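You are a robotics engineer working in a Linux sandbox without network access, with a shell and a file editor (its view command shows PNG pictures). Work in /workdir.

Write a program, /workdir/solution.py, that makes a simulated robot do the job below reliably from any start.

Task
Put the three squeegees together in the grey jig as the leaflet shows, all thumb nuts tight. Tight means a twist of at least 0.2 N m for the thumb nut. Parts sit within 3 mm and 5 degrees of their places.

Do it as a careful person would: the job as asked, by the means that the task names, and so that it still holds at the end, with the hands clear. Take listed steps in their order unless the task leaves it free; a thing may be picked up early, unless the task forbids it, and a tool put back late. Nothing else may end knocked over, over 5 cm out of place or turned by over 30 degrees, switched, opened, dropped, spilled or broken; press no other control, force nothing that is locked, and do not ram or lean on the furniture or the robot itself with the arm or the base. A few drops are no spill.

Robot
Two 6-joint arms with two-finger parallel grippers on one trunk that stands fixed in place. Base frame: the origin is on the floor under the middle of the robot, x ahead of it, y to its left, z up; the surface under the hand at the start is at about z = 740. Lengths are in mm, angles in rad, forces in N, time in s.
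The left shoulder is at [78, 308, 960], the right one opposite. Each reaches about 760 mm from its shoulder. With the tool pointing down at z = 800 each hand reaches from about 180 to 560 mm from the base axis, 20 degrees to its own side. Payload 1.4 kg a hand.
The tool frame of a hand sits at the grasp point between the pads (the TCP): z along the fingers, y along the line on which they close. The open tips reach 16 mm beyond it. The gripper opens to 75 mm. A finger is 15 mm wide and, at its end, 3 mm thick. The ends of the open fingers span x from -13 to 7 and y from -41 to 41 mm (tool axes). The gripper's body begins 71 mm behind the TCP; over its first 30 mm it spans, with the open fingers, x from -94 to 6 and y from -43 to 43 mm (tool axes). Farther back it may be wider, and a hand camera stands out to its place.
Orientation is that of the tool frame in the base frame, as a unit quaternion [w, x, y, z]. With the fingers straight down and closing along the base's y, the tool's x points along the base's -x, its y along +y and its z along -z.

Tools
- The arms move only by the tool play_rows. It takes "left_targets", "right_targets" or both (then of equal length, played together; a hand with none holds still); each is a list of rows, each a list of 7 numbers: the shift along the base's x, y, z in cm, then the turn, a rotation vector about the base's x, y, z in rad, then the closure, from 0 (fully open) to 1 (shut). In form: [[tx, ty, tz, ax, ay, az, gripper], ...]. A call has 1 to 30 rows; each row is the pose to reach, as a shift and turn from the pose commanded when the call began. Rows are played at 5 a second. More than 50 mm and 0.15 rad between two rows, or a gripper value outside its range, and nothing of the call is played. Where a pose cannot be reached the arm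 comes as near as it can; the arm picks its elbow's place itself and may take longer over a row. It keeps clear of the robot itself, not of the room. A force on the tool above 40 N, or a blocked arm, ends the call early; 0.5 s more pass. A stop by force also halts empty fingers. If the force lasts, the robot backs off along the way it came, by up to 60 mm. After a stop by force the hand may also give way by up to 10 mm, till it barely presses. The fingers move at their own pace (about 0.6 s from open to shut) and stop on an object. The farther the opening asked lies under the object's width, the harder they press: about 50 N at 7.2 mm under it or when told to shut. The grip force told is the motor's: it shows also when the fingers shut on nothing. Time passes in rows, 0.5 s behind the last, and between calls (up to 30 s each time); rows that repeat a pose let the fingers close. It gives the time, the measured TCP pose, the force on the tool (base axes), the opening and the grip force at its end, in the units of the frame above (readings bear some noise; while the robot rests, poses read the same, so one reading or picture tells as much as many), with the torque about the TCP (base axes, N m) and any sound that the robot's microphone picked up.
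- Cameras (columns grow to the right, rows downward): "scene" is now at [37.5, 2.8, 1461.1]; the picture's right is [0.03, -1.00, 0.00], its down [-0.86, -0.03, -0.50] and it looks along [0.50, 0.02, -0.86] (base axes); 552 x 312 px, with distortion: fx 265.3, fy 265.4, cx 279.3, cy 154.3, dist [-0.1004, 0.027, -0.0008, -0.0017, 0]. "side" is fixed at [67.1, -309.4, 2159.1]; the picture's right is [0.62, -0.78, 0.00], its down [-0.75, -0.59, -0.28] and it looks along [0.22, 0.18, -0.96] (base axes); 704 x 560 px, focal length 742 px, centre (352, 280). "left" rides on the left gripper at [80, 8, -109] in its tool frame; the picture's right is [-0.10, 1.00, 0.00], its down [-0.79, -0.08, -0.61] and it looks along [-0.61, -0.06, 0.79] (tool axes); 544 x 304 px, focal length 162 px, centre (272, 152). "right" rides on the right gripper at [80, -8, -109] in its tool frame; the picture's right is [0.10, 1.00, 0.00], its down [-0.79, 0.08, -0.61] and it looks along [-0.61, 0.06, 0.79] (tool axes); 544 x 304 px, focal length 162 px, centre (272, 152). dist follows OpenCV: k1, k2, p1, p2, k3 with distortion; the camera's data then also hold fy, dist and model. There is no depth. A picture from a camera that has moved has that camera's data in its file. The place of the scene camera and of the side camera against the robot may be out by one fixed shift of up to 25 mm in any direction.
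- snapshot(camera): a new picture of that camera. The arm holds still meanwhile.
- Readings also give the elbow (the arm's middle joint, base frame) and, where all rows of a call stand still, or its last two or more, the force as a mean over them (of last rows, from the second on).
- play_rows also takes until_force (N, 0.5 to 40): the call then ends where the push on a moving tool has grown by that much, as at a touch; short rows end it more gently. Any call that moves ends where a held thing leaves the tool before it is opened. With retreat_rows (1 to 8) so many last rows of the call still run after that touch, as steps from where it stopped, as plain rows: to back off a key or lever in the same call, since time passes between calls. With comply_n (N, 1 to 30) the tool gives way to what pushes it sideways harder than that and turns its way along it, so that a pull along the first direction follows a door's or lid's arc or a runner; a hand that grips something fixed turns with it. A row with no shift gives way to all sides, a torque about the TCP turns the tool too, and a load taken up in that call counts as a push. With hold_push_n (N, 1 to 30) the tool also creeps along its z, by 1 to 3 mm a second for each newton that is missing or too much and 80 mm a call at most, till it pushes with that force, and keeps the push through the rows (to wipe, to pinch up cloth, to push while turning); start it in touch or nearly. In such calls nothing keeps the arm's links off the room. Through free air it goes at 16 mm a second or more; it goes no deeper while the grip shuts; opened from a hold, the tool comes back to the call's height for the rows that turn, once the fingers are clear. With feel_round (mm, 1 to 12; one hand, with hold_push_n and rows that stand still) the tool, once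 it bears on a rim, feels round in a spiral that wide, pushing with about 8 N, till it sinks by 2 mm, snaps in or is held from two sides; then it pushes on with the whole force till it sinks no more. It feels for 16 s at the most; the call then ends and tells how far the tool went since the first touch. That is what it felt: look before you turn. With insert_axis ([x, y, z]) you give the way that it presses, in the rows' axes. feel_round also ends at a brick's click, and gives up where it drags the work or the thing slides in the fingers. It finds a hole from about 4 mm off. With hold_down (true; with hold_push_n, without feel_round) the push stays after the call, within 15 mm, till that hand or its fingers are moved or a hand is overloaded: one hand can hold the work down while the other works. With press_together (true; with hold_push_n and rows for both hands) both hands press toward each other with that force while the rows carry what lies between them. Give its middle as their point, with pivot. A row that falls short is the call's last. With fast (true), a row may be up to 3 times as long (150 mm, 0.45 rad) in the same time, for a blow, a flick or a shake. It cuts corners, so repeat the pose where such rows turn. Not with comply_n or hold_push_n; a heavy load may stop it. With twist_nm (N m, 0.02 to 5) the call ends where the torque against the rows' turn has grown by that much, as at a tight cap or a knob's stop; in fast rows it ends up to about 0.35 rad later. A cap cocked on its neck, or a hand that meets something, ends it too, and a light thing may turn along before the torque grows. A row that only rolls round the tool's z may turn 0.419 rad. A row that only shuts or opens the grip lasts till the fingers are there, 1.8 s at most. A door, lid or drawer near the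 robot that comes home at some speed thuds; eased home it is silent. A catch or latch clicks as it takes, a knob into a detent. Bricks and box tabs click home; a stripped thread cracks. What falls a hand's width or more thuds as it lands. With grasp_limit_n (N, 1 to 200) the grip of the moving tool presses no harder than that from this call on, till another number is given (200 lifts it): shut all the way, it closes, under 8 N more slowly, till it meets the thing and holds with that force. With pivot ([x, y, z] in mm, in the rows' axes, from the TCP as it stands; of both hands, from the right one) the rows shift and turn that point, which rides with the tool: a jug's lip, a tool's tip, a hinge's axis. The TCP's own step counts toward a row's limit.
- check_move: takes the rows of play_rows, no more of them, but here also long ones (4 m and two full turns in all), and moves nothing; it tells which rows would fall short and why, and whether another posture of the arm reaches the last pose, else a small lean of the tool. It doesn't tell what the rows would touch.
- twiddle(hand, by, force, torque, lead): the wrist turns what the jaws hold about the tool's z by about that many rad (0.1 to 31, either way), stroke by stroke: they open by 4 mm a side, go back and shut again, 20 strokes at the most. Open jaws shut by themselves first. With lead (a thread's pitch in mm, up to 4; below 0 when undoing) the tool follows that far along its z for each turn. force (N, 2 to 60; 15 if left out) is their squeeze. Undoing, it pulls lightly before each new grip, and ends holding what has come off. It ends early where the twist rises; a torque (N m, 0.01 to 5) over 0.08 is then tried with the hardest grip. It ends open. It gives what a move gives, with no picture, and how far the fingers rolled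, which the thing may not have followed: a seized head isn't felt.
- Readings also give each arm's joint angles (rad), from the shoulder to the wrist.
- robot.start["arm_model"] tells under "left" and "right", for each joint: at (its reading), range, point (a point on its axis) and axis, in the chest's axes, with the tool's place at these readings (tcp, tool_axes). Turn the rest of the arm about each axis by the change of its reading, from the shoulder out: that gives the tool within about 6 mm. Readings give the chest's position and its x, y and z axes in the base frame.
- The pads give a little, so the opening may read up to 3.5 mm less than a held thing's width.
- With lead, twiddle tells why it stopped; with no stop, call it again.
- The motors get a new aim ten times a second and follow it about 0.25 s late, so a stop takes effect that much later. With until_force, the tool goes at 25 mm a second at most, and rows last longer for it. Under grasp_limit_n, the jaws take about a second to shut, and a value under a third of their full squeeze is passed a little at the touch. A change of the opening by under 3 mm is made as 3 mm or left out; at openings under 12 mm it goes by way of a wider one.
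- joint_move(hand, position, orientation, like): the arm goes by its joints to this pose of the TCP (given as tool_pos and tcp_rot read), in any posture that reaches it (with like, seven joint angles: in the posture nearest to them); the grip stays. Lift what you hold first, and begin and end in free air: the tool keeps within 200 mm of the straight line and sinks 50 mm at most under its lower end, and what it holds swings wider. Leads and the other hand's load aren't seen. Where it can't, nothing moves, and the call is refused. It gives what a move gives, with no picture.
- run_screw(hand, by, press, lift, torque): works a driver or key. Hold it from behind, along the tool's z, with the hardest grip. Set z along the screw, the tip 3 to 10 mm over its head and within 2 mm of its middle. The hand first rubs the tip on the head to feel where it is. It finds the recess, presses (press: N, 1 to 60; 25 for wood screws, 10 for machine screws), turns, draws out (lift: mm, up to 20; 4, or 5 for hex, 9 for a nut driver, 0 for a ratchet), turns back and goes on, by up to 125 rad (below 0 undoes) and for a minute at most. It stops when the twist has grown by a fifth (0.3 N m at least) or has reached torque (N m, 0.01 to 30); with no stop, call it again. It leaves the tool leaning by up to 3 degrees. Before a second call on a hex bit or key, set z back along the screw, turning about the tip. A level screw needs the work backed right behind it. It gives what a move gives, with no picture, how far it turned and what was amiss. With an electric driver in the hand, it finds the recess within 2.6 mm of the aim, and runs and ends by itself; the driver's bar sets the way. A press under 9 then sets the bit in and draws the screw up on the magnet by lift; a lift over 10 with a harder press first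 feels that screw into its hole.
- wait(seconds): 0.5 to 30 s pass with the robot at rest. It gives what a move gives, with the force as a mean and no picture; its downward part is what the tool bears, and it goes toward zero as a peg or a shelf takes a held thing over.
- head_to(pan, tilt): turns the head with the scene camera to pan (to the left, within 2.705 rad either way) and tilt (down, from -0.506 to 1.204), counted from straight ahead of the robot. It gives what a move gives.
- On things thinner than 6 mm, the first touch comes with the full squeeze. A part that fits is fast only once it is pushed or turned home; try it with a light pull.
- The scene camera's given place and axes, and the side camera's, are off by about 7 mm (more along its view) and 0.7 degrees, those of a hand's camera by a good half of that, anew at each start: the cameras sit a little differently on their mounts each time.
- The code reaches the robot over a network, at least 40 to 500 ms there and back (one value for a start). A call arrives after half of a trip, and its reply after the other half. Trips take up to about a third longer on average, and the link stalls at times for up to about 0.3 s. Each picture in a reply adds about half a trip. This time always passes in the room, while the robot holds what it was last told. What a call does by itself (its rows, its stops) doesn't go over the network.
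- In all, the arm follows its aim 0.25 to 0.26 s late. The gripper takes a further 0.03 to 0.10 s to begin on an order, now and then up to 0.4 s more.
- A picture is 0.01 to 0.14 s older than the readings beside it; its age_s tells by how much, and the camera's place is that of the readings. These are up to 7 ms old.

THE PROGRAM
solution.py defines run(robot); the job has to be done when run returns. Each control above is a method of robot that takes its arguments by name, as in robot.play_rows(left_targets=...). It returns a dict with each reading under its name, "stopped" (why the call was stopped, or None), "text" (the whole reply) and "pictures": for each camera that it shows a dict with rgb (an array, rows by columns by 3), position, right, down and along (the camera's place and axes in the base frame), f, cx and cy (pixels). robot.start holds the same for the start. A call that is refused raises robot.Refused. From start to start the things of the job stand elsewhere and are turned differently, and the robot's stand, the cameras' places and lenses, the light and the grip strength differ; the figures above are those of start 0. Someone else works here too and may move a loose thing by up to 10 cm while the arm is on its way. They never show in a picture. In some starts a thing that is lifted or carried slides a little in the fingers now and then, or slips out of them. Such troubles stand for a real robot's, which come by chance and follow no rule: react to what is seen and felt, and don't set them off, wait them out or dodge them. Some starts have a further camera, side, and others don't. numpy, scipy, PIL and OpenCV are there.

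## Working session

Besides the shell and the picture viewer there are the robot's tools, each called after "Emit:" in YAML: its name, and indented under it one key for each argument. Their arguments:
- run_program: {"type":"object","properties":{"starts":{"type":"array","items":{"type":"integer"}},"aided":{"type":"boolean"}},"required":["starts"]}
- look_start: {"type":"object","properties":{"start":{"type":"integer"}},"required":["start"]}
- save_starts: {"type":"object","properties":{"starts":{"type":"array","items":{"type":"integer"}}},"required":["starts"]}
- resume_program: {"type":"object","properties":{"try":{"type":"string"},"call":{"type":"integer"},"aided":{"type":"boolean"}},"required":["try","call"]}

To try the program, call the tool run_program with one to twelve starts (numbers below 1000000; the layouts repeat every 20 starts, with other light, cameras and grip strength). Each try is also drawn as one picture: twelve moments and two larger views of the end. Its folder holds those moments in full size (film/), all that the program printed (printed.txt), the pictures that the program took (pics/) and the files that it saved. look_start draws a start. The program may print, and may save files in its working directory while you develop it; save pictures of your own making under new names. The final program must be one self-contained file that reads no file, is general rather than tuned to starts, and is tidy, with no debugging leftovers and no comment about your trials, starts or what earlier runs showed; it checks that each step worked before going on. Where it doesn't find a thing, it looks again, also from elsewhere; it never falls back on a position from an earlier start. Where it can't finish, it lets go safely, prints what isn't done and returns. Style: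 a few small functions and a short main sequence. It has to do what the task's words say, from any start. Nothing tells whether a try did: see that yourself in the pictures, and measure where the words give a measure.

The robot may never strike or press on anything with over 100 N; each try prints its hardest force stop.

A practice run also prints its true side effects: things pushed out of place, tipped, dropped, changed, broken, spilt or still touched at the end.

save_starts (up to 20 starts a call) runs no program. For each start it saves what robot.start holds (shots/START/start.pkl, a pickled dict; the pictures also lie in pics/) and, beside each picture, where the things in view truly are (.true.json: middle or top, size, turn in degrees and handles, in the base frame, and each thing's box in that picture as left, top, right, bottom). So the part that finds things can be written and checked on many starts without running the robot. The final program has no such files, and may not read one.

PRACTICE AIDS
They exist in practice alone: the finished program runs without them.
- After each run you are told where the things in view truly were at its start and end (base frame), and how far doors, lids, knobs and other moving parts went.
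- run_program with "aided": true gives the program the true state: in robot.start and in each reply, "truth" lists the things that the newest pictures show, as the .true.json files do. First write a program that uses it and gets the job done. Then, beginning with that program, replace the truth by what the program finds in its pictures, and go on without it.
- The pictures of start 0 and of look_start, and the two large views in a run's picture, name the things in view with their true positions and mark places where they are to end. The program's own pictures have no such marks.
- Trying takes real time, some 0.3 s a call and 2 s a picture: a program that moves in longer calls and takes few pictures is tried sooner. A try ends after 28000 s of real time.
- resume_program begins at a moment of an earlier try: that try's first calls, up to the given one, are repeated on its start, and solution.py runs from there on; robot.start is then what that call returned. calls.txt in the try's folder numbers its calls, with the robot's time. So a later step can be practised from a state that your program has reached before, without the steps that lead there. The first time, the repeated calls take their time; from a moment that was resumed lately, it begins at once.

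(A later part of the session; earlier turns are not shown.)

View /workdir/tmp/z1.png

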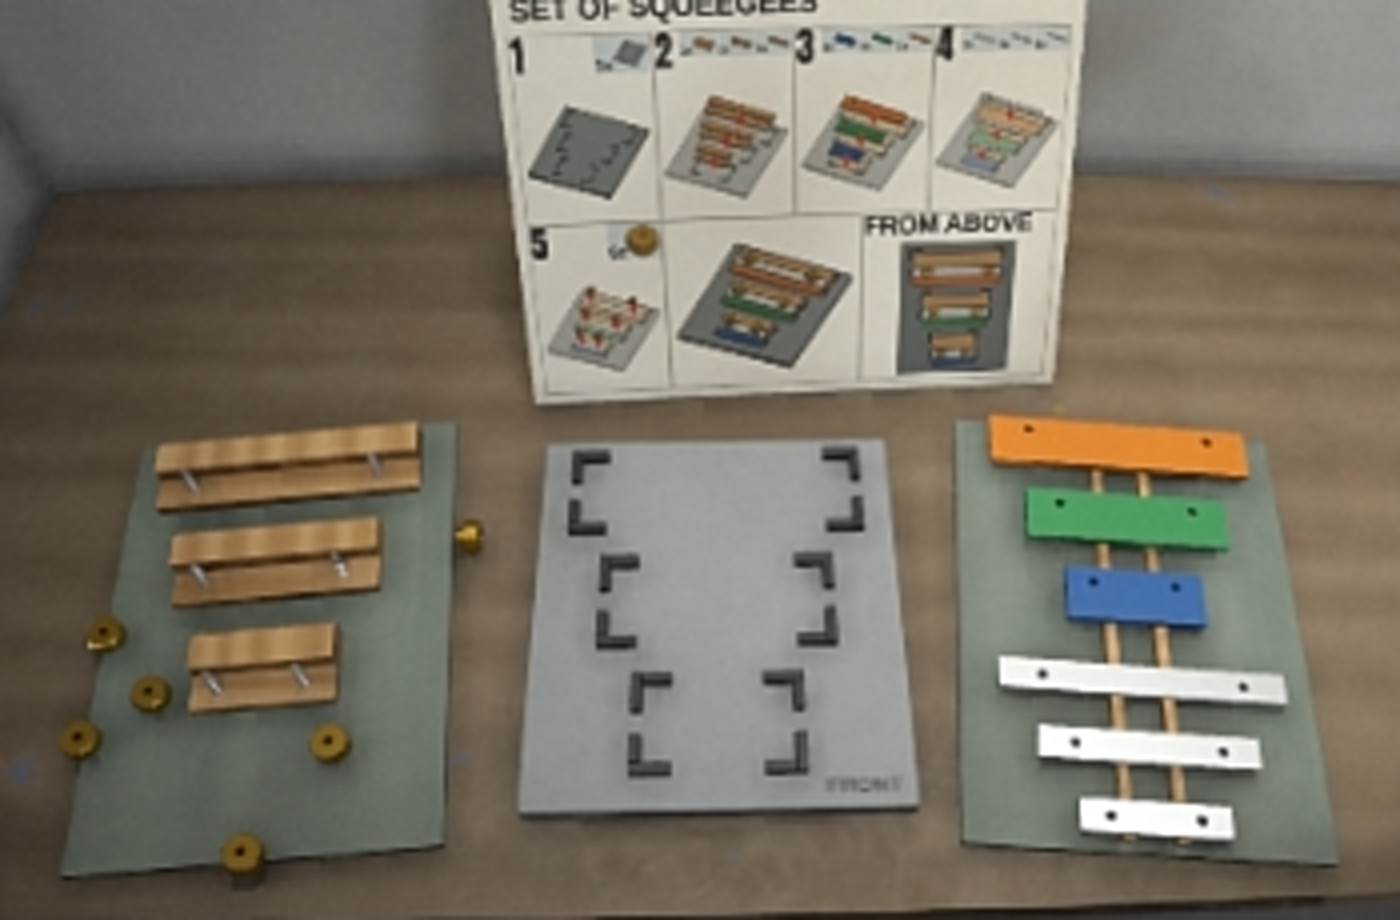

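View /workdir/tmp/z2.png

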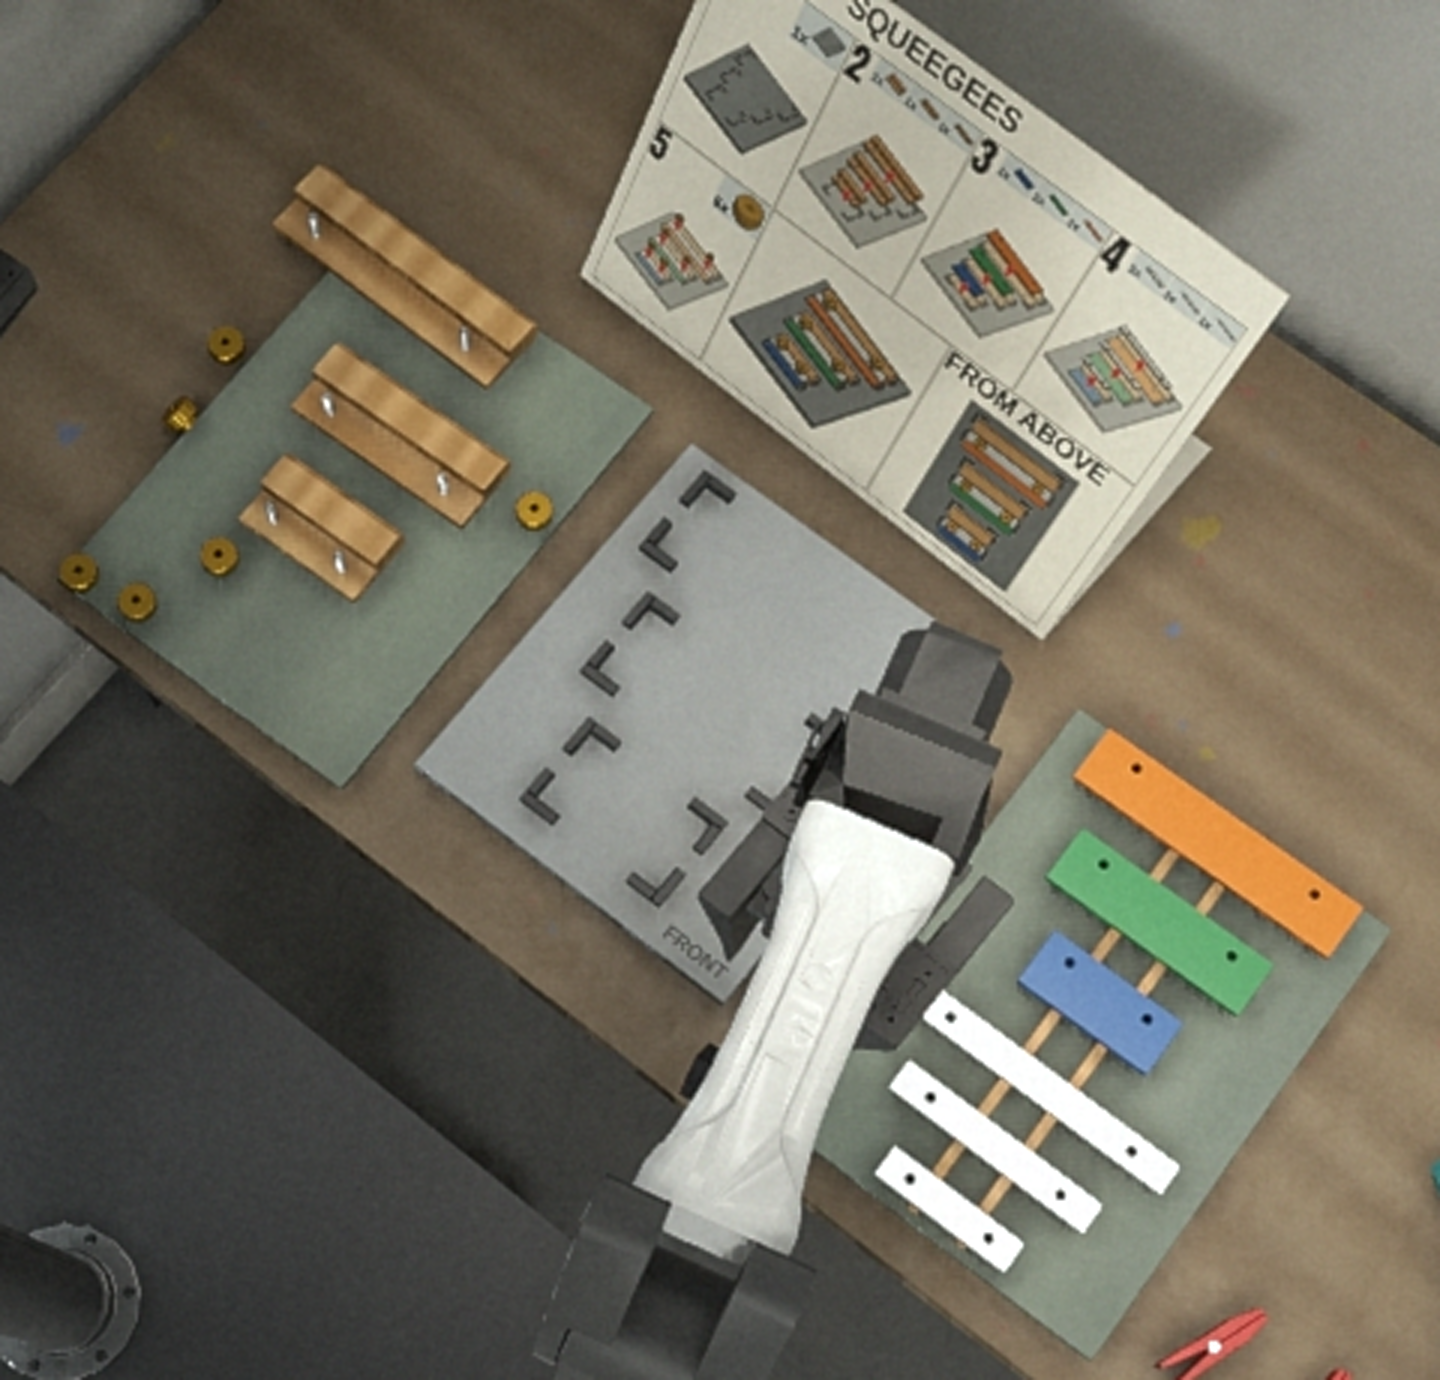

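```bash
cd /workdir; cat > tmp/kin0.py <<'E'
import pickle, numpy as np
from scipy.spatial.transform import Rotation as Rot
np.set_printoptions(precision=2,suppress=True,linewidth=150)
for s in (0,1,5):
  d=pickle.load(open(f'shots/{s}/start.pkl','rb'))
  for h in ('left','right'):
    m=d['arm_model'][h]
    # bring to zero configuration
    P=np.array(m['point']);A=np.array(m['axis']);q=np.array(m['at'])
    tcp=np.array(m['tcp']);T=np.array(m['tool_axes']).T
    z=np.array([0,0,0,np.pi/2,np.pi/2,np.pi/2,0])
    for i in range(7):
        if i==2: continue
        R=Rot.from_rotvec(A[i]*(z[i]-q[i])).as_matrix()
        for j in range(i+1,7):
            P[j]=P[i]+R@(P[j]-P[i]);A[j]=R@A[j]
        tcp=P[i]+R@(tcp-P[i]);T=R@T
    print(s,h);print(np.hstack([P,A]));print(tcp,T.T.ravel())
E
python3 tmp/kin0.py
```

```text
0 left
[[ 60.   300.   -40.9    0.     0.    -1.  ]
 [ 80.02 300.01   0.    -0.     1.     0.  ]
 [ 80.02 300.01   0.     0.     0.     0.  ]
 [ 79.94 299.95 263.96  -0.     1.     0.  ]
 [325.   300.03 324.02  -0.     1.     0.  ]
 [364.52 300.   250.     1.     0.    -0.  ]
 [324.98 299.99 214.71   0.     0.     1.  ]]
[280.93 299.96  83.76] [-1. -0. -0. -0.  1. -0. -0. -0. -1.]
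0 right
[[  60.   -300.    -40.9     0.      0.      1.  ]
 [  79.96 -299.96    0.     -0.      1.      0.  ]
 [  79.96 -299.96    0.      0.      0.      0.  ]
 [  80.02 -300.01  263.99   -0.      1.     -0.  ]
 [ 325.04 -299.94  323.99   -0.      1.      0.  ]
 [ 364.55 -300.    250.     -1.     -0.     -0.  ]
 [ 325.03 -299.94  214.69    0.     -0.     -1.  ]]
[ 281.07 -300.     83.74] [-1. -0. -0. -0.  1. -0.  0. -0. -1.]
1 left
[[ 60.   300.   -40.9    0.     0.    -1.  ]
 [ 80.03 299.96   0.     0.     1.     0.  ]
 [ 80.03 299.96   0.     0.     0.     0.  ]
 [ 80.01 300.02 263.98   0.     1.     0.  ]
 [325.02 300.02 324.01   0.     1.     0.  ]
 [364.52 299.99 249.97   1.    -0.    -0.  ]
 [324.94 300.02 214.71   0.    -0.     1.  ]]
[280.95 299.97  83.74] [-1. -0.  0. -0.  1.  0. -0.  0. -1.]
1 right
[[  60.   -300.    -40.9     0.      0.      1.  ]
 [  80.01 -299.97    0.      0.      1.      0.  ]
 [  80.01 -299.97    0.      0.      0.      0.  ]
 [  80.04 -299.99  264.03    0.      1.      0.  ]
 [ 325.01 -299.93  323.95    0.      1.      0.  ]
 [ 364.53 -299.98  249.97   -1.      0.      0.  ]
 [ 324.99 -299.99  214.64   -0.      0.     -1.  ]]
[ 281.06 -300.     83.68] [-1.  0.  0.  0.  1.  0. -0.  0. -1.]
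5 left
[[ 60.   300.   -40.9    0.     0.    -1.  ]
 [ 80.03 299.97   0.     0.     1.     0.  ]
 [ 80.03 299.97   0.     0.     0.     0.  ]
 [ 80.03 300.03 264.02   0.     1.    -0.  ]
 [325.   299.97 323.99   0.     1.    -0.  ]
 [364.51 300.04 249.98   1.    -0.     0.  ]
 [325.04 299.96 214.69   0.     0.     1.  ]]
[280.96 300.03  83.64] [-1.  0. -0.  0.  1. -0. -0. -0. -1.]
5 right
[[  60.   -300.    -40.9     0.      0.      1.  ]
 [  79.97 -299.95    0.      0.      1.      0.  ]
 [  79.97 -299.95    0.      0.      0.      0.  ]
 [  80.   -299.95  264.04    0.      1.     -0.  ]
 [ 324.95 -299.96  323.99    0.      1.     -0.  ]
 [ 364.45 -300.03  250.03   -1.      0.      0.  ]
 [ 324.99 -299.98  214.69    0.     -0.     -1.  ]]
[ 280.99 -299.97   83.68] [-1.  0. -0.  0.  1. -0.  0. -0. -1.]
```

```bash
cd /workdir; cat > lib0.py <<'E'
import numpy as np
from scipy.spatial.transform import Rotation as Rot
from scipy.optimize import least_squares
np.set_printoptions(precision=2,suppress=True,linewidth=160)
def rv(v): return Rot.from_rotvec(v).as_matrix()
def vr(R): return Rot.from_matrix(R).as_rotvec()
def quat(q): return Rot.from_quat([q[1],q[2],q[3],q[0]]).as_matrix()
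def Rz(a): return rv([0,0,a])
DOWN=np.diag([-1.,1,-1])
Q0=np.array([0,0,np.pi/2,np.pi/2,np.pi/2,0])
LO=np.array([-2.58309,-1.53589,0.03491,-1.53589,0.03491,-2.05949]);HI=np.array([3.01942,2.05949,3.05433,1.53589,3.10669,2.05949])
def chain(h):
    s=1 if h=='left' else -1
    P=np.array([[60,0,919.1],[80,0,960],[80,0,1224],[325,0,1284],[364.5,0,1210],[325,0,1174.7],[281,0,1043.7]])+[0,300*s,0]
    A=np.array([[0,0,-s],[0,1,0],[0,1,0],[0,1,0],[s,0,0],[0,0,s]],float)
    return P,A
def fk(h,q,full=False):
    P,A=chain(h);R=np.eye(3);t=np.zeros(3);pts=[];ax=[]
    for i in range(6):
        pts.append(R@P[i]+t);ax.append(R@A[i])
        Ri=rv(A[i]*(q[i]-Q0[i]))
        t=t+R@(P[i]-Ri@P[i]);R=R@Ri
    if full: return R@P[6]+t,R@DOWN,np.array(pts),np.array(ax)
    return R@P[6]+t,R@DOWN
def ik(h,p,R,q0=None):
    q0=np.array([0,.5,1.3,1.2,1.57,0]) if q0 is None else np.clip(q0,LO+1e-3,HI-1e-3)
    def f(q):
        a,B=fk(h,q);return np.r_[a-p,200*vr(B@R.T)]
    lo=LO.copy();lo[2]=.3
    r=least_squares(f,np.clip(q0,lo+1e-3,HI-1e-3),bounds=(lo,HI))
    return r.x,np.linalg.norm(r.fun)
def six(j): return np.delete(np.array(j),2)
class Arm:
    def __init__(s,robot,h):
        s.r=robot;s.h=h;s.last=robot.start;s.g=0.
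        s.cp,s.cR=s.pose()
    def pose(s): return np.array(s.last[s.h+'_tool_pos']),quat(s.last[s.h+'_tcp_rot'])
    def q(s): return six(s.last[s.h+'_joint angles'])
    def shift(s,dp,dr=(0,0,0),g=None,step=30,astep=.12,hold=0,**kw):
        if g is not None: s.g=g
        dp=np.array(dp,float);dr=np.array(dr,float)
        n=int(max(1,np.ceil(np.linalg.norm(dp)/step),np.ceil(np.linalg.norm(dr)/astep)))
        rows=[list(dp*k/n/10)+list(dr*k/n)+[s.g] for k in range(1,n+1)]
        rows+=[rows[-1]]*hold
        s.last=s.r.play_rows(**{s.h+'_targets':rows},**kw)
        s.cp=s.cp+dp;s.cR=rv(dr)@s.cR
        return s.last
    def to(s,p,R,**kw):
        a,B=s.pose()
        return s.shift(np.array(p)-a,vr(R@B.T),**kw)
def tool(yaw=0,lean=0,az=0):
    """tool down, turned by yaw, its tip leaning by lean towards azimuth az (deg)"""
    a=np.radians(az)
    return rv(np.radians(lean)*np.array([np.sin(a),-np.cos(a),0]))@Rz(np.radians(yaw))@DOWN
E
cat > solution.py <<'E'
import sys,os,time
sys.path.insert(0,'/workdir')
print(os.getcwd(), os.listdir('.'))
try:
    from lib0 import *
except Exception as e:
    print('import failed',e)
def run(robot):
    print([k for k in dir(robot) if not k.startswith('_')])
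    L=Arm(robot,'left');R=Arm(robot,'right')
    r=R.to([300,-450,960],tool(0));print(r['text']);print(r.keys(),r['pictures'].keys())
    for p,o in [([420,250,880],tool(0)),([480,240,830],tool(0)),([400,290,800],tool(0)),([470,300,830],tool(80)),([470,200,830],tool(-80)),([420,60,900],tool(-30)),([560,30,930],tool(-20,40,-20)),([640,0,900],tool(-20,50,-20))]:
        print(ik('left',np.array(p),o))
        r=L.to(p,o);print(r['text']); print(fk('left',L.q())[0])
        robot.snapshot(camera='left')
    r=L.to([400,250,950],tool(0))
    r=robot.snapshot(camera='scene');print(r['text'],r.keys())
E
```

```text
(no output)
```

Emit:
run_program:
  starts: [0]
  aided: true

```text
start 0: the program ran to its end; ended at 30 s after 19 calls; force stops 0; side effects: none; picture: runs/003_start0/film.png
truly, at the start (base frame, mm): squeegee jig middle [500.0, -50.0, 752.0], turned -90.0 degrees; long squeegee handle middle [624.0, 318.0, 766.0], turned -91.0 degrees; orange squeegee rubber middle [636.0, -367.0, 760.0], turned -89.0 degrees; long clamp bar middle [433.0, -370.0, 759.0], turned -89.0 degrees; medium squeegee handle middle [527.0, 240.0, 766.0], turned -88.0 degrees; green squeegee rubber middle [568.0, -368.0, 760.0], turned -89.0 degrees; medium clamp bar middle [383.0, -370.0, 759.0], turned -89.0 degrees; short squeegee handle middle [440.0, 237.0, 766.0], turned -88.0 degrees; blue squeegee rubber middle [500.0, -369.0, 760.0], turned -89.0 degrees; short clamp bar middle [333.0, -371.0, 759.0], turned -89.0 degrees; thumb nut middle [506.0, 383.0, 748.0], turned 176.0 degrees; thumb nut middle [445.0, 371.0, 752.0], turned 81.0 degrees; thumb nut middle [312.0, 343.0, 757.0], turned 95.0 degrees; thumb nut middle [540.0, 131.0, 757.0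], turned -157.0 degrees; thumb nut middle [380.0, 276.0, 757.0], turned 171.0 degrees; thumb nut middle [320.0, 298.0, 757.0], turned -5.0 degrees
truly, at the end (base frame, mm): squeegee jig middle [500.0, -50.0, 752.0], turned -90.0 degrees; long squeegee handle middle [624.0, 318.0, 766.0], turned -91.0 degrees; orange squeegee rubber middle [636.0, -367.0, 760.0], turned -89.0 degrees; long clamp bar middle [433.0, -370.0, 759.0], turned -89.0 degrees; medium squeegee handle middle [527.0, 240.0, 766.0], turned -88.0 degrees; green squeegee rubber middle [568.0, -368.0, 760.0], turned -89.0 degrees; medium clamp bar middle [383.0, -370.0, 759.0], turned -89.0 degrees; short squeegee handle middle [440.0, 237.0, 766.0], turned -88.0 degrees; blue squeegee rubber middle [500.0, -369.0, 760.0], turned -89.0 degrees; short clamp bar middle [333.0, -371.0, 759.0], turned -89.0 degrees; thumb nut middle [506.0, 383.0, 748.0], turned 176.0 degrees; thumb nut middle [445.0, 371.0, 752.0], turned 81.0 degrees; thumb nut middle [312.0, 343.0, 757.0], turned 95.0 degrees; thumb nut middle [540.0, 131.0, 757.0], turned -157.0 degrees; thumb nut middle [380.0, 276.0, 757.0], turned 171.0 degrees; thumb nut middle [320.0, 298.0, 757.0], turned -5.0 degrees
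5, 1.573, 0.056]
left_elbow: [246.1, 176.1, 1127.9]
right_tool_pos: [299.4, -450.7, 961.8]
right_tcp_rot: [-0.002, 0.001, 1.0, -0.003]
right_contact_force: [-0.3, -0.1, 0.3]
right_wrist_torque: [0.01, -0.01, 0.0]
right_grip_width: 75.1
right_gripper_force: 0.1
right_joint angles: [-0.485, 0.187, 0.0, 1.693, 1.26, 1.58, -0.483]
right_elbow: [121.0, -332.1, 1219.1]
left joints allow a turn about the tool's z of: [2.094, -1.92]
chest position: [0.2, 0.2, 960.0]
chest axes: [[1.0, 0.0, 0.0], [0.0, 1.0, 0.0], [0.0, 0.0, 1.0]]
head pan, tilt: [0.033, 1.044]
[418.53  59.5  898.19]
(array([0.52, 0.73, 1.13, 0.59, 1.68, 0.13]), np.float64(2.496989871961193e-12))
clock: 23.5
left_tool_pos: [559.4, 29.3, 932.2]
left_tcp_rot: [0.335, 0.162, 0.926, -0.06]
left_contact_force: [0.7, -0.8, 0.8]
left_wrist_torque: [0.0, 0.04, 0.0]
left_grip_width: 75.1
left_gripper_force: 0.0
left_joint angles: [0.518, 0.737, 0.0, 1.114, 0.604, 1.677, 0.133]
left_elbow: [232.0, 201.9, 1155.0]
right_tool_pos: [299.4, -450.6, 961.8]
right_tcp_rot: [-0.002, 0.001, 1.0, -0.003]
right_contact_force: [-0.5, 0.4, -0.6]
right_wrist_torque: [-0.06, -0.01, -0.03]
right_grip_width: 75.1
right_gripper_force: 0.1
right_joint angles: [-0.485, 0.187, 0.0, 1.693, 1.26, 1.58, -0.483]
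right_elbow: [121.0, -332.1, 1219.1]
left joints allow a turn about the tool's z of: [2.269, -1.92]
chest position: [0.2, 0.2, 960.0]
chest axes: [[1.0, 0.0, 0.0], [0.0, 1.0, 0.0], [0.0, 0.0, 1.0]]
head pan, tilt: [0.033, 1.044]
[559.22  29.1  932.14]
(array([0.5 , 1.03, 0.81, 0.43, 1.69, 0.1 ]), np.float64(4.740851282674206e-13))
clock: 25.5
left_tool_pos: [639.5, 1.9, 900.1]
left_tcp_rot: [0.416, 0.155, 0.893, -0.077]
left_contact_force: [1.9, -1.2, 0.2]
left_wrist_torque: [-0.01, 0.02, 0.01]
left_grip_width: 75.1
left_gripper_force: 0.2
left_joint angles: [0.496, 1.019, 0.0, 0.833, 0.424, 1.679, 0.101]
left_elbow: [275.1, 183.0, 1097.9]
right_tool_pos: [299.3, -450.7, 961.8]
right_tcp_rot: [-0.001, 0.001, 1.0, -0.003]
right_contact_force: [-1.2, -0.2, -0.4]
right_wrist_torque: [-0.01, 0.01, 0.01]
right_grip_width: 75.1
right_gripper_force: 0.2
right_joint angles: [-0.485, 0.187, 0.0, 1.693, 1.26, 1.58, -0.483]
right_elbow: [121.0, -332.1, 1219.1]
left joints allow a turn about the tool's z of: [2.094, -1.92]
chest position: [0.2, 0.2, 960.0]
chest axes: [[1.0, 0.0, 0.0], [0.0, 1.0, 0.0], [0.0, 0.0, 1.0]]
head pan, tilt: [0.033, 1.044]
[639.07   2.06 899.27]
taken dict_keys(['stopped', 'text', 'taken', 'truth', 'pictures'])
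```

```bash
cd /workdir; ls runs/003_start0 runs/003_start0/pics; head -70 runs/003_start0/printed.txt | cut -c1-250; cat runs/003_start0/calls.txt | cut -c1-200
```

```text
runs/003_start0:
calls.txt
film
film.png
pics
printed.txt
solution.py

runs/003_start0/pics:
000_left.json
000_left.png
000_right.json
000_right.png
000_scene.json
000_scene.png
000_side.json
000_side.png
003_left.json
003_left.png
006_left.json
006_left.png
008_left.json
008_left.png
011_left.json
011_left.png
014_left.json
014_left.png
016_left.json
016_left.png
019_left.json
019_left.png
021_left.json
021_left.png
024_scene.json
024_scene.png
/workdir/runs/003_start0 ['.link', 'solution.py', 'printed.txt', 'pics']
['Refused', 'start']
clock: 2.3
left_tool_pos: [289.7, 419.0, 959.4]
left_tcp_rot: [0.001, -0.002, 1.0, 0.006]
left_contact_force: [0.1, 1.4, -1.0]
left_wrist_torque: [0.01, -0.03, 0.01]
left_grip_width: 75.1
left_gripper_force: 0.0
left_joint angles: [-0.405, 0.098, 0.0, 1.805, 1.234, 1.581, -0.401]
left_elbow: [102.0, 317.9, 1223.2]
right_tool_pos: [299.3, -450.6, 961.8]
right_tcp_rot: [-0.002, 0.001, 1.0, -0.003]
right_contact_force: [-1.1, 1.5, 0.2]
right_wrist_torque: [-0.01, 0.0, -0.01]
right_grip_width: 75.1
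right_gripper_force: 0.1
right_joint angles: [-0.485, 0.187, 0.0, 1.693, 1.26, 1.578, -0.483]
right_elbow: [121.0, -332.1, 1219.1]
right joints allow a turn about the tool's z of: [2.618, -1.571]
chest position: [0.2, 0.2, 960.0]
chest axes: [[1.0, 0.0, 0.0], [0.0, 1.0, 0.0], [0.0, 0.0, 1.0]]
head pan, tilt: [0.033, 1.044]
dict_keys(['stopped', 'text', 'clock', 'left_tool_pos', 'left_tcp_rot', 'left_contact_force', 'left_wrist_torque', 'left_grip_width', 'left_gripper_force', 'left_joint angles', 'left_elbow', 'right_tool_pos', 'right_tcp_rot', 'right_contact_force', '
(array([0.12, 0.57, 1.49, 1.08, 1.57, 0.12]), np.float64(1.5558503176236365e-13))
clock: 4.7
left_tool_pos: [418.5, 249.2, 879.1]
left_tcp_rot: [-0.001, 0.002, 1.0, 0.001]
left_contact_force: [-0.3, 0.1, -0.6]
left_wrist_torque: [0.0, 0.05, -0.06]
left_grip_width: 75.1
left_gripper_force: 0.0
left_joint angles: [0.126, 0.567, 0.0, 1.496, 1.079, 1.571, 0.122]
left_elbow: [221.0, 280.2, 1183.1]
right_tool_pos: [299.3, -450.7, 961.8]
right_tcp_rot: [-0.002, 0.001, 1.0, -0.003]
right_contact_force: [-1.2, 0.8, -0.2]
right_wrist_torque: [-0.02, 0.01, 0.0]
right_grip_width: 75.1
right_gripper_force: 0.0
right_joint angles: [-0.485, 0.187, 0.0, 1.693, 1.26, 1.58, -0.483]
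right_elbow: [121.0, -332.1, 1219.1]
left joints allow a turn about the tool's z of: [2.269, -1.92]
chest position: [0.2, 0.2, 960.0]
chest axes: [[1.0, 0.0, 0.0], [0.0, 1.0, 0.0], [0.0, 0.0, 1.0]]
head pan, tilt: [0.033, 1.044]
[418.75 249.19 879.5 ]
(array([0.13, 0.87, 1.17, 1.09, 1.57, 0.13]), np.float64(2.292437342672571e-13))
clock: 6.4
left_tool_pos: [481.4, 239.9, 831.2]
left_tcp_rot: [0.002, -0.001, 1.0, 0.0]
left_contact_force: [0.7, 0.2, -0.5]
left_wrist_torque: [0.0, 0.0, -0.04]
left_grip_width: 75.1
left_gripper_force: 0.0
left_joint angles: [0.129, 0.876, 0.0, 1.164, 1.098, 1.571, 0.129]
left_elbow: [281.2, 271.0, 1129.0]
right_tool_pos: [299.3, -450.7, 961.8]
right_tcp_rot: [-0.002, 0.001, 1.0, -0.003]
right_contact_force: [-0.7, 0.9, 0.5]
right_wrist_torque: [-0.03, -0.02, 0.0]
right_grip_width: 75.1
right_gripper_force: 0.1
right_joint angles: [-0.485, 0.187, 0.0, 1.693, 1.26, 1.58, -0.483]
right_elbow: [121.0, -332.1, 1219.1]
left joints allow a turn about the tool's z of: [2.269, -1.92]
chest position: [0.2, 0.2, 960.0]
chest axes: [[1.0, 0.0, 0.0], [0.0, 1.0, 0.0], [0.0, 0.0, 1.0]]
head pan, tilt: [0.033, 1.044]
[481.42 239.66 831.3 ]
1 2.3 s play_rows
2 4.7 s play_rows
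3 4.9 s snapshot
4 6.4 s play_rows
5 6.7 s snapshot
6 8.4 s play_rows
7 8.7 s snapshot
8 12.0 s play_rows
9 12.2 s snapshot
10 18.1 s play_rows
11 18.4 s snapshot
12 20.9 s play_rows
13 21.2 s snapshot
14 23.5 s play_rows
15 23.8 s snapshot
16 25.5 s play_rows
17 25.7 s snapshot
18 29.0 s play_rows
19 29.3 s snapshot
```

View /workdir/runs/003_start0/film.png

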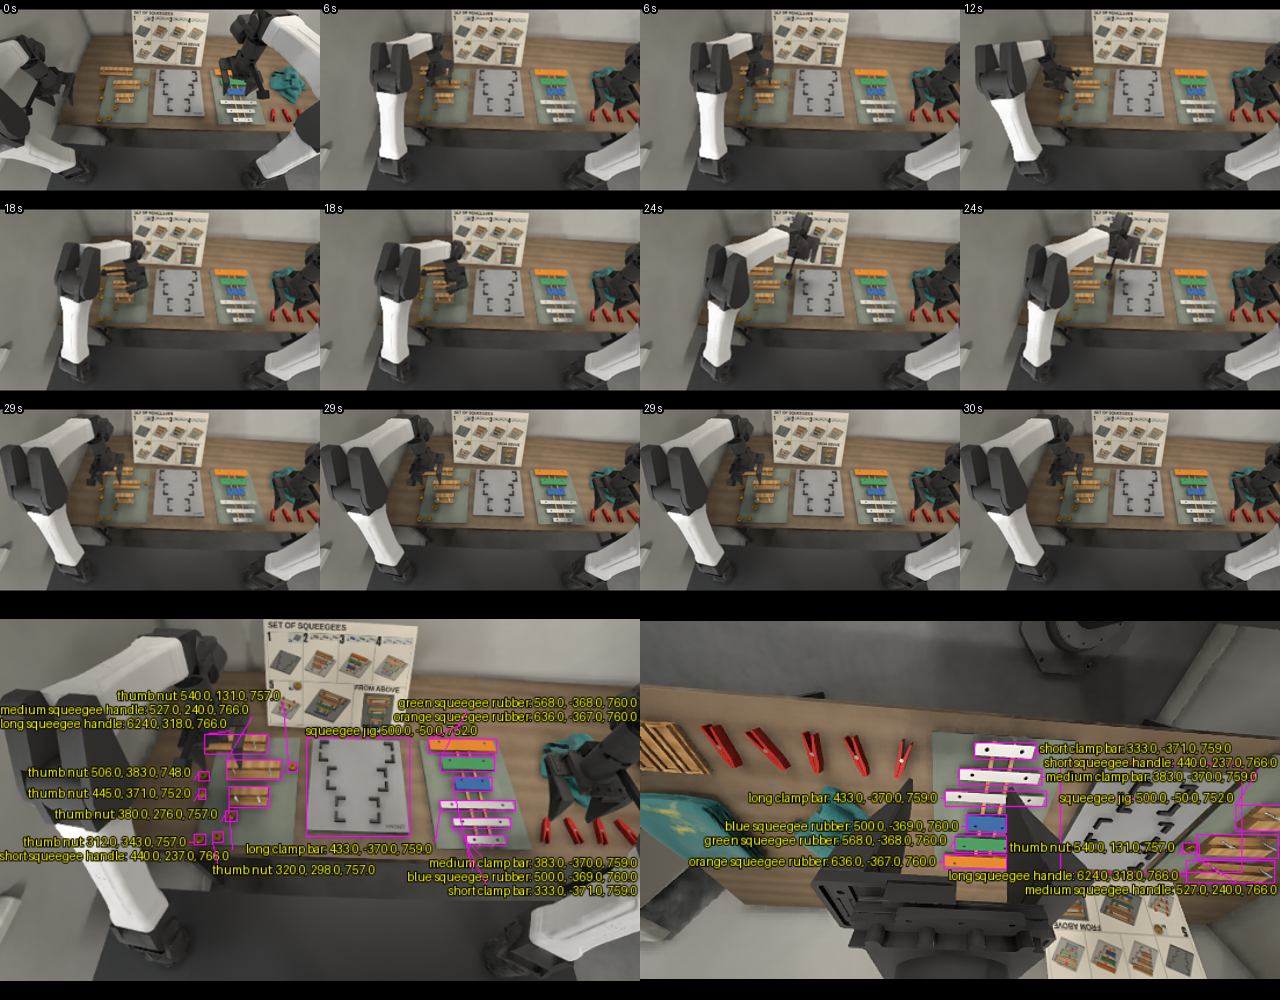

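```bash
cd /workdir; cat > tmp/mont.py <<'E'
import cv2,sys,numpy as np,os
# mont.py out cols scale [crop x0,y0,x1,y1 or -] files...
out,cols,k,crop=sys.argv[1],int(sys.argv[2]),float(sys.argv[3]),sys.argv[4]
ims=[]
for f in sys.argv[5:]:
    im=cv2.imread(f)
    if crop!='-':
        x0,y0,x1,y1=map(int,crop.split(','));im=im[y0:y1,x0:x1]
    im=cv2.resize(im,None,fx=k,fy=k,interpolation=cv2.INTER_CUBIC)
    cv2.putText(im,os.path.basename(f)[:-4],(3,14),0,.5,(0,255,255),1)
    ims.append(im)
H=max(i.shape[0] for i in ims);W=max(i.shape[1] for i in ims)
ims=[cv2.copyMakeBorder(i,0,H-i.shape[0],0,W-i.shape[1],0) for i in ims]
while len(ims)%cols: ims.append(np.zeros_like(ims[0]))
cv2.imwrite(out,np.vstack([np.hstack(ims[r:r+cols]) for r in range(0,len(ims),cols)]))
E
cd runs/003_start0/pics; python3 ../../../tmp/mont.py /workdir/tmp/z1.png 2 1.7 - 006_left.png 008_left.png 011_left.png 014_left.png 016_left.png 021_left.png
```

```text
(no output)
```

View /workdir/tmp/z1.png

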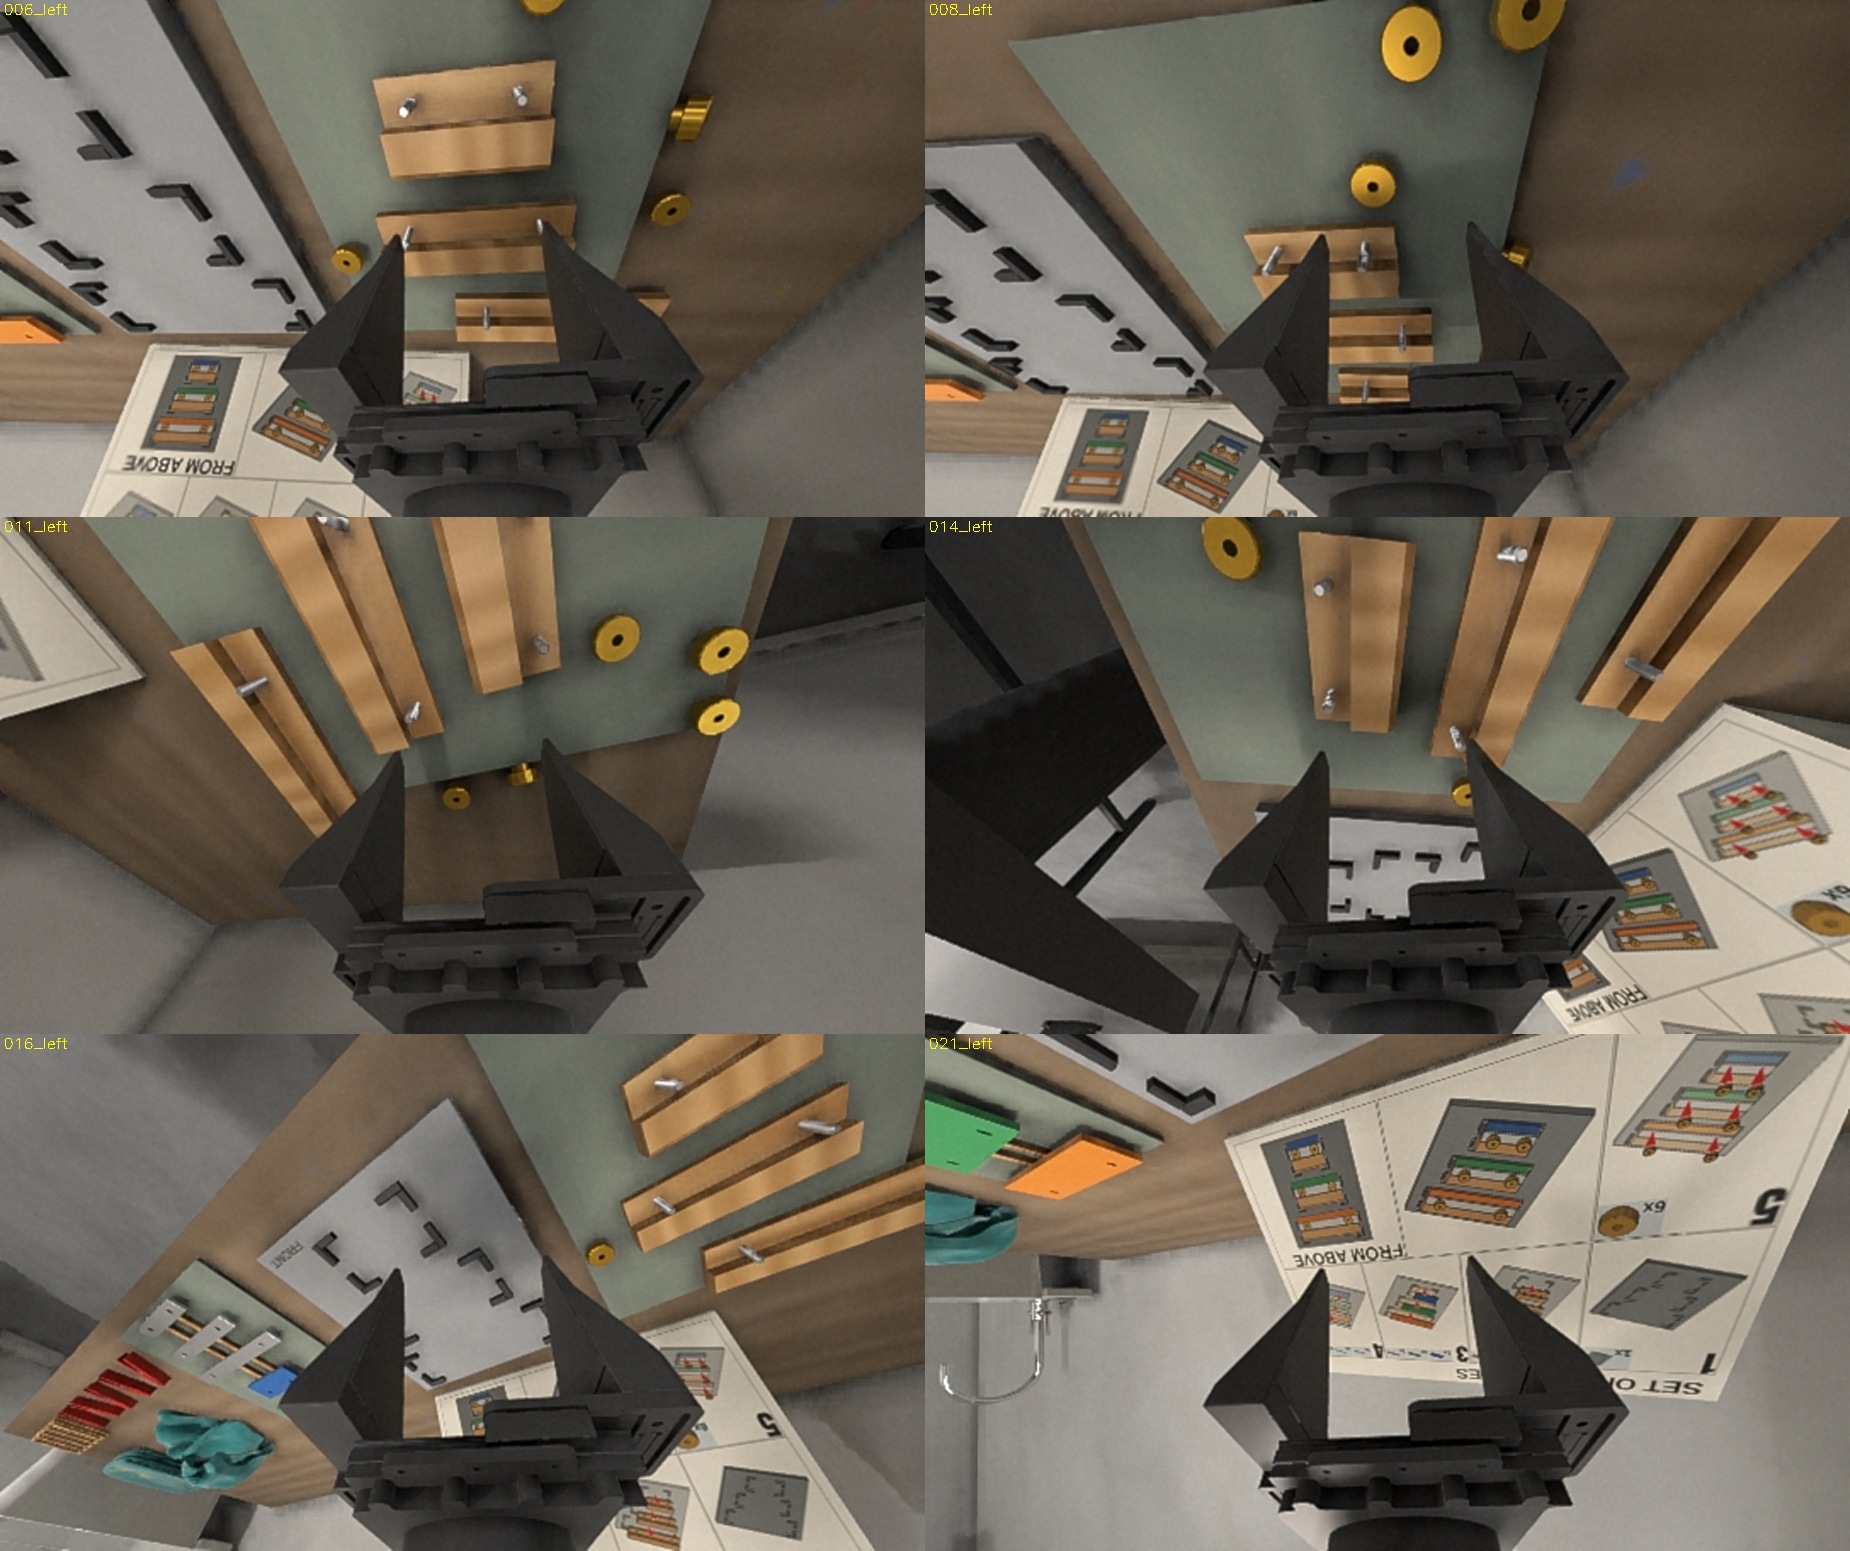

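```bash
cd /workdir; python3 -c "
import cv2,numpy as np
a=cv2.imread('runs/003_start0/pics/021_left.png')[0:170,170:544][::-1,::-1]
a=cv2.resize(a,None,fx=4,fy=4,interpolation=cv2.INTER_CUBIC)
b=cv2.resize(cv2.imread('runs/003_start0/pics/006_left.png')[20:150,200:449],None,fx=6,fy=6,interpolation=cv2.INTER_CUBIC)
cv2.imwrite('tmp/z1.png',np.vstack([a[:,:1494],b]))"
```

```text
(no output)
```

View /workdir/tmp/z1.png

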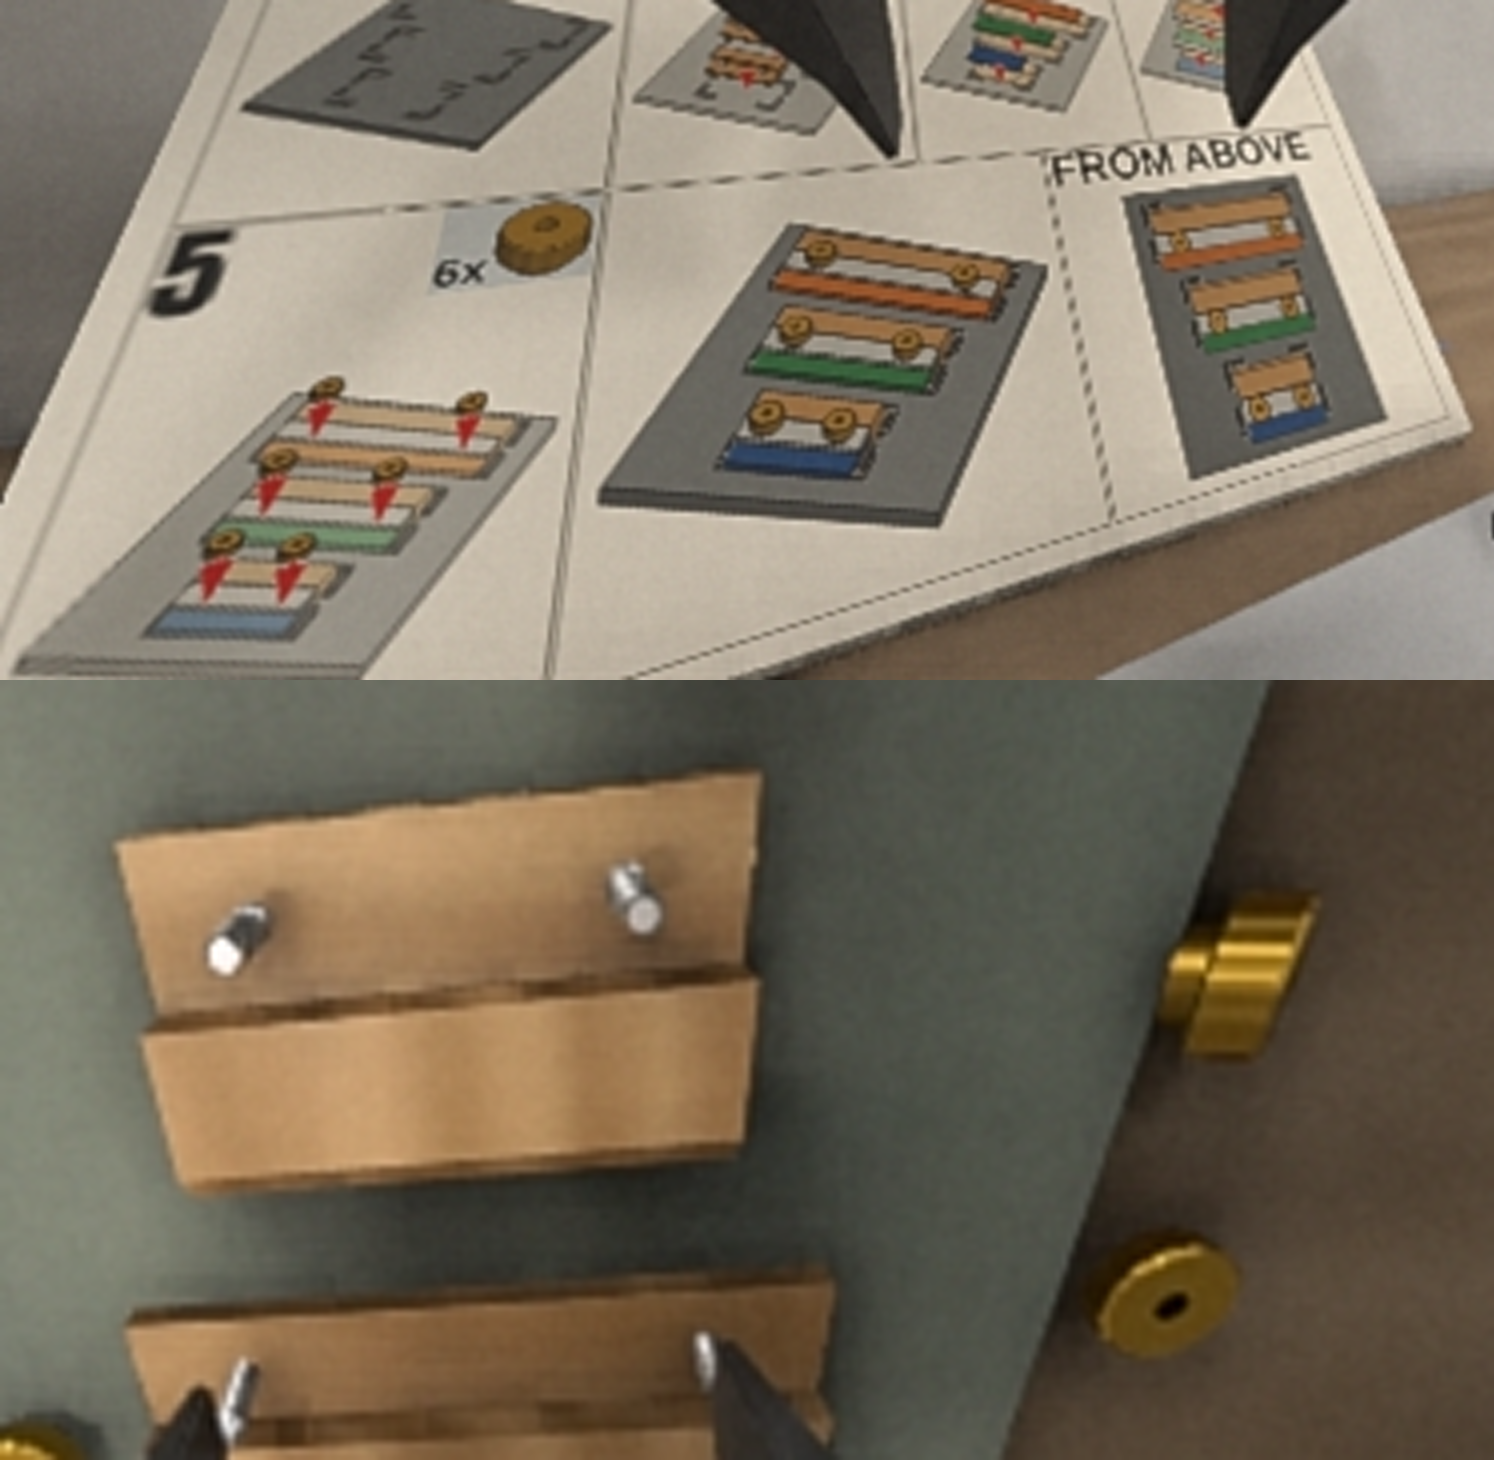

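```bash
cd /workdir; cat > solution.py <<'E'
import sys,os,time,pickle
sys.path.insert(0,'/workdir')
from lib0 import *
def run(robot):
    L=Arm(robot,'left');R=Arm(robot,'right')
    T={t['name']:t for t in robot.start['truth']}
    J=np.array(T['squeegee jig']['centre'])
    log=[]
    rng=np.random.default_rng(1)
    def snap(A,tag):
        r=robot.snapshot(camera=A.h)
        log.append(dict(h=A.h,tag=tag,pic=r['pictures'][A.h],read={k:v for k,v in A.last.items() if k not in('pictures','truth','text')},cp=A.cp.copy(),cR=A.cR.copy()))
    def go(A,p,o):
        a,B=A.pose()
        dr=vr(o@B.T)
        A.to(p,o,step=40,astep=.14)
    R.to([250,-480,960],tool(0));L.to([250,480,960],tool(0))
    r=robot.snapshot(camera='scene');log.append(dict(h='scene',tag='scene',pic=r['pictures']['scene']))
    for A,s in((L,1),(R,-1)):
        n=0
        rolls=[0,30,60,90,100,70,40,10,-20,-50,-80,-100,-90,-60,-30,0,0,0,20,-20]
        for roll in rolls:
            for k in range(200):
                p=J+np.r_[rng.uniform(-130,90),rng.uniform(-120,120),rng.uniform(50,150)]
                az=np.degrees(np.arctan2(p[1]-300*s,p[0]-60))
                o=rv(rng.normal(size=3)*.1)@tool(az+roll,rng.choice([0,0,10,20,30]),az)
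                q,e=ik(A.h,p,o)
                if e<.01 and q[2]>.45: break
            else: continue
            go(A,p,o);snap(A,'jig')
        go(A,[350,300*s,900],tool(0))
        if s==-1:
            for nm in['short clamp bar','medium clamp bar','long clamp bar','blue squeegee rubber','green squeegee rubber','orange squeegee rubber']:
                c=np.array(T[nm]['centre'])
                for yaw,dz in((80,35),(0,60)):
                    p=c+[0,0,dz]+(np.array([25,0,0]) if yaw==0 else 0)
                    for lean in range(0,45,5):
                        o=tool(yaw,lean,0);q,e=ik(A.h,p,o)
                        if e<.01 and q[2]>.4:break
                    go(A,p,o);snap(A,nm)
        else:
            for nm in['short squeegee handle','medium squeegee handle','long squeegee handle']:
                c=np.array(T[nm]['centre'])
                for yaw,dz in((80,50),(0,70),(-80,50)):
                    p=c+[0,0,dz]+(np.array([25,0,0]) if yaw==0 else 0)
                    for lean in range(0,45,5):
                        o=tool(yaw,lean,0);q,e=ik(A.h,p,o)
                        if e<.01 and q[2]>.4:break
                    go(A,p,o);snap(A,nm)
        go(A,[350,300*s,900],tool(0))
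        for g in (0.3,0.5,0.7,0.85,1,0):
            A.shift([0,0,0],g=g,hold=3);snap(A,'grip')
        go(A,[250,480*s,960],tool(0))
    pickle.dump(dict(log=log,truth=robot.start['truth']),open('log.pkl','wb'))
E
```

```text
(no output)
```

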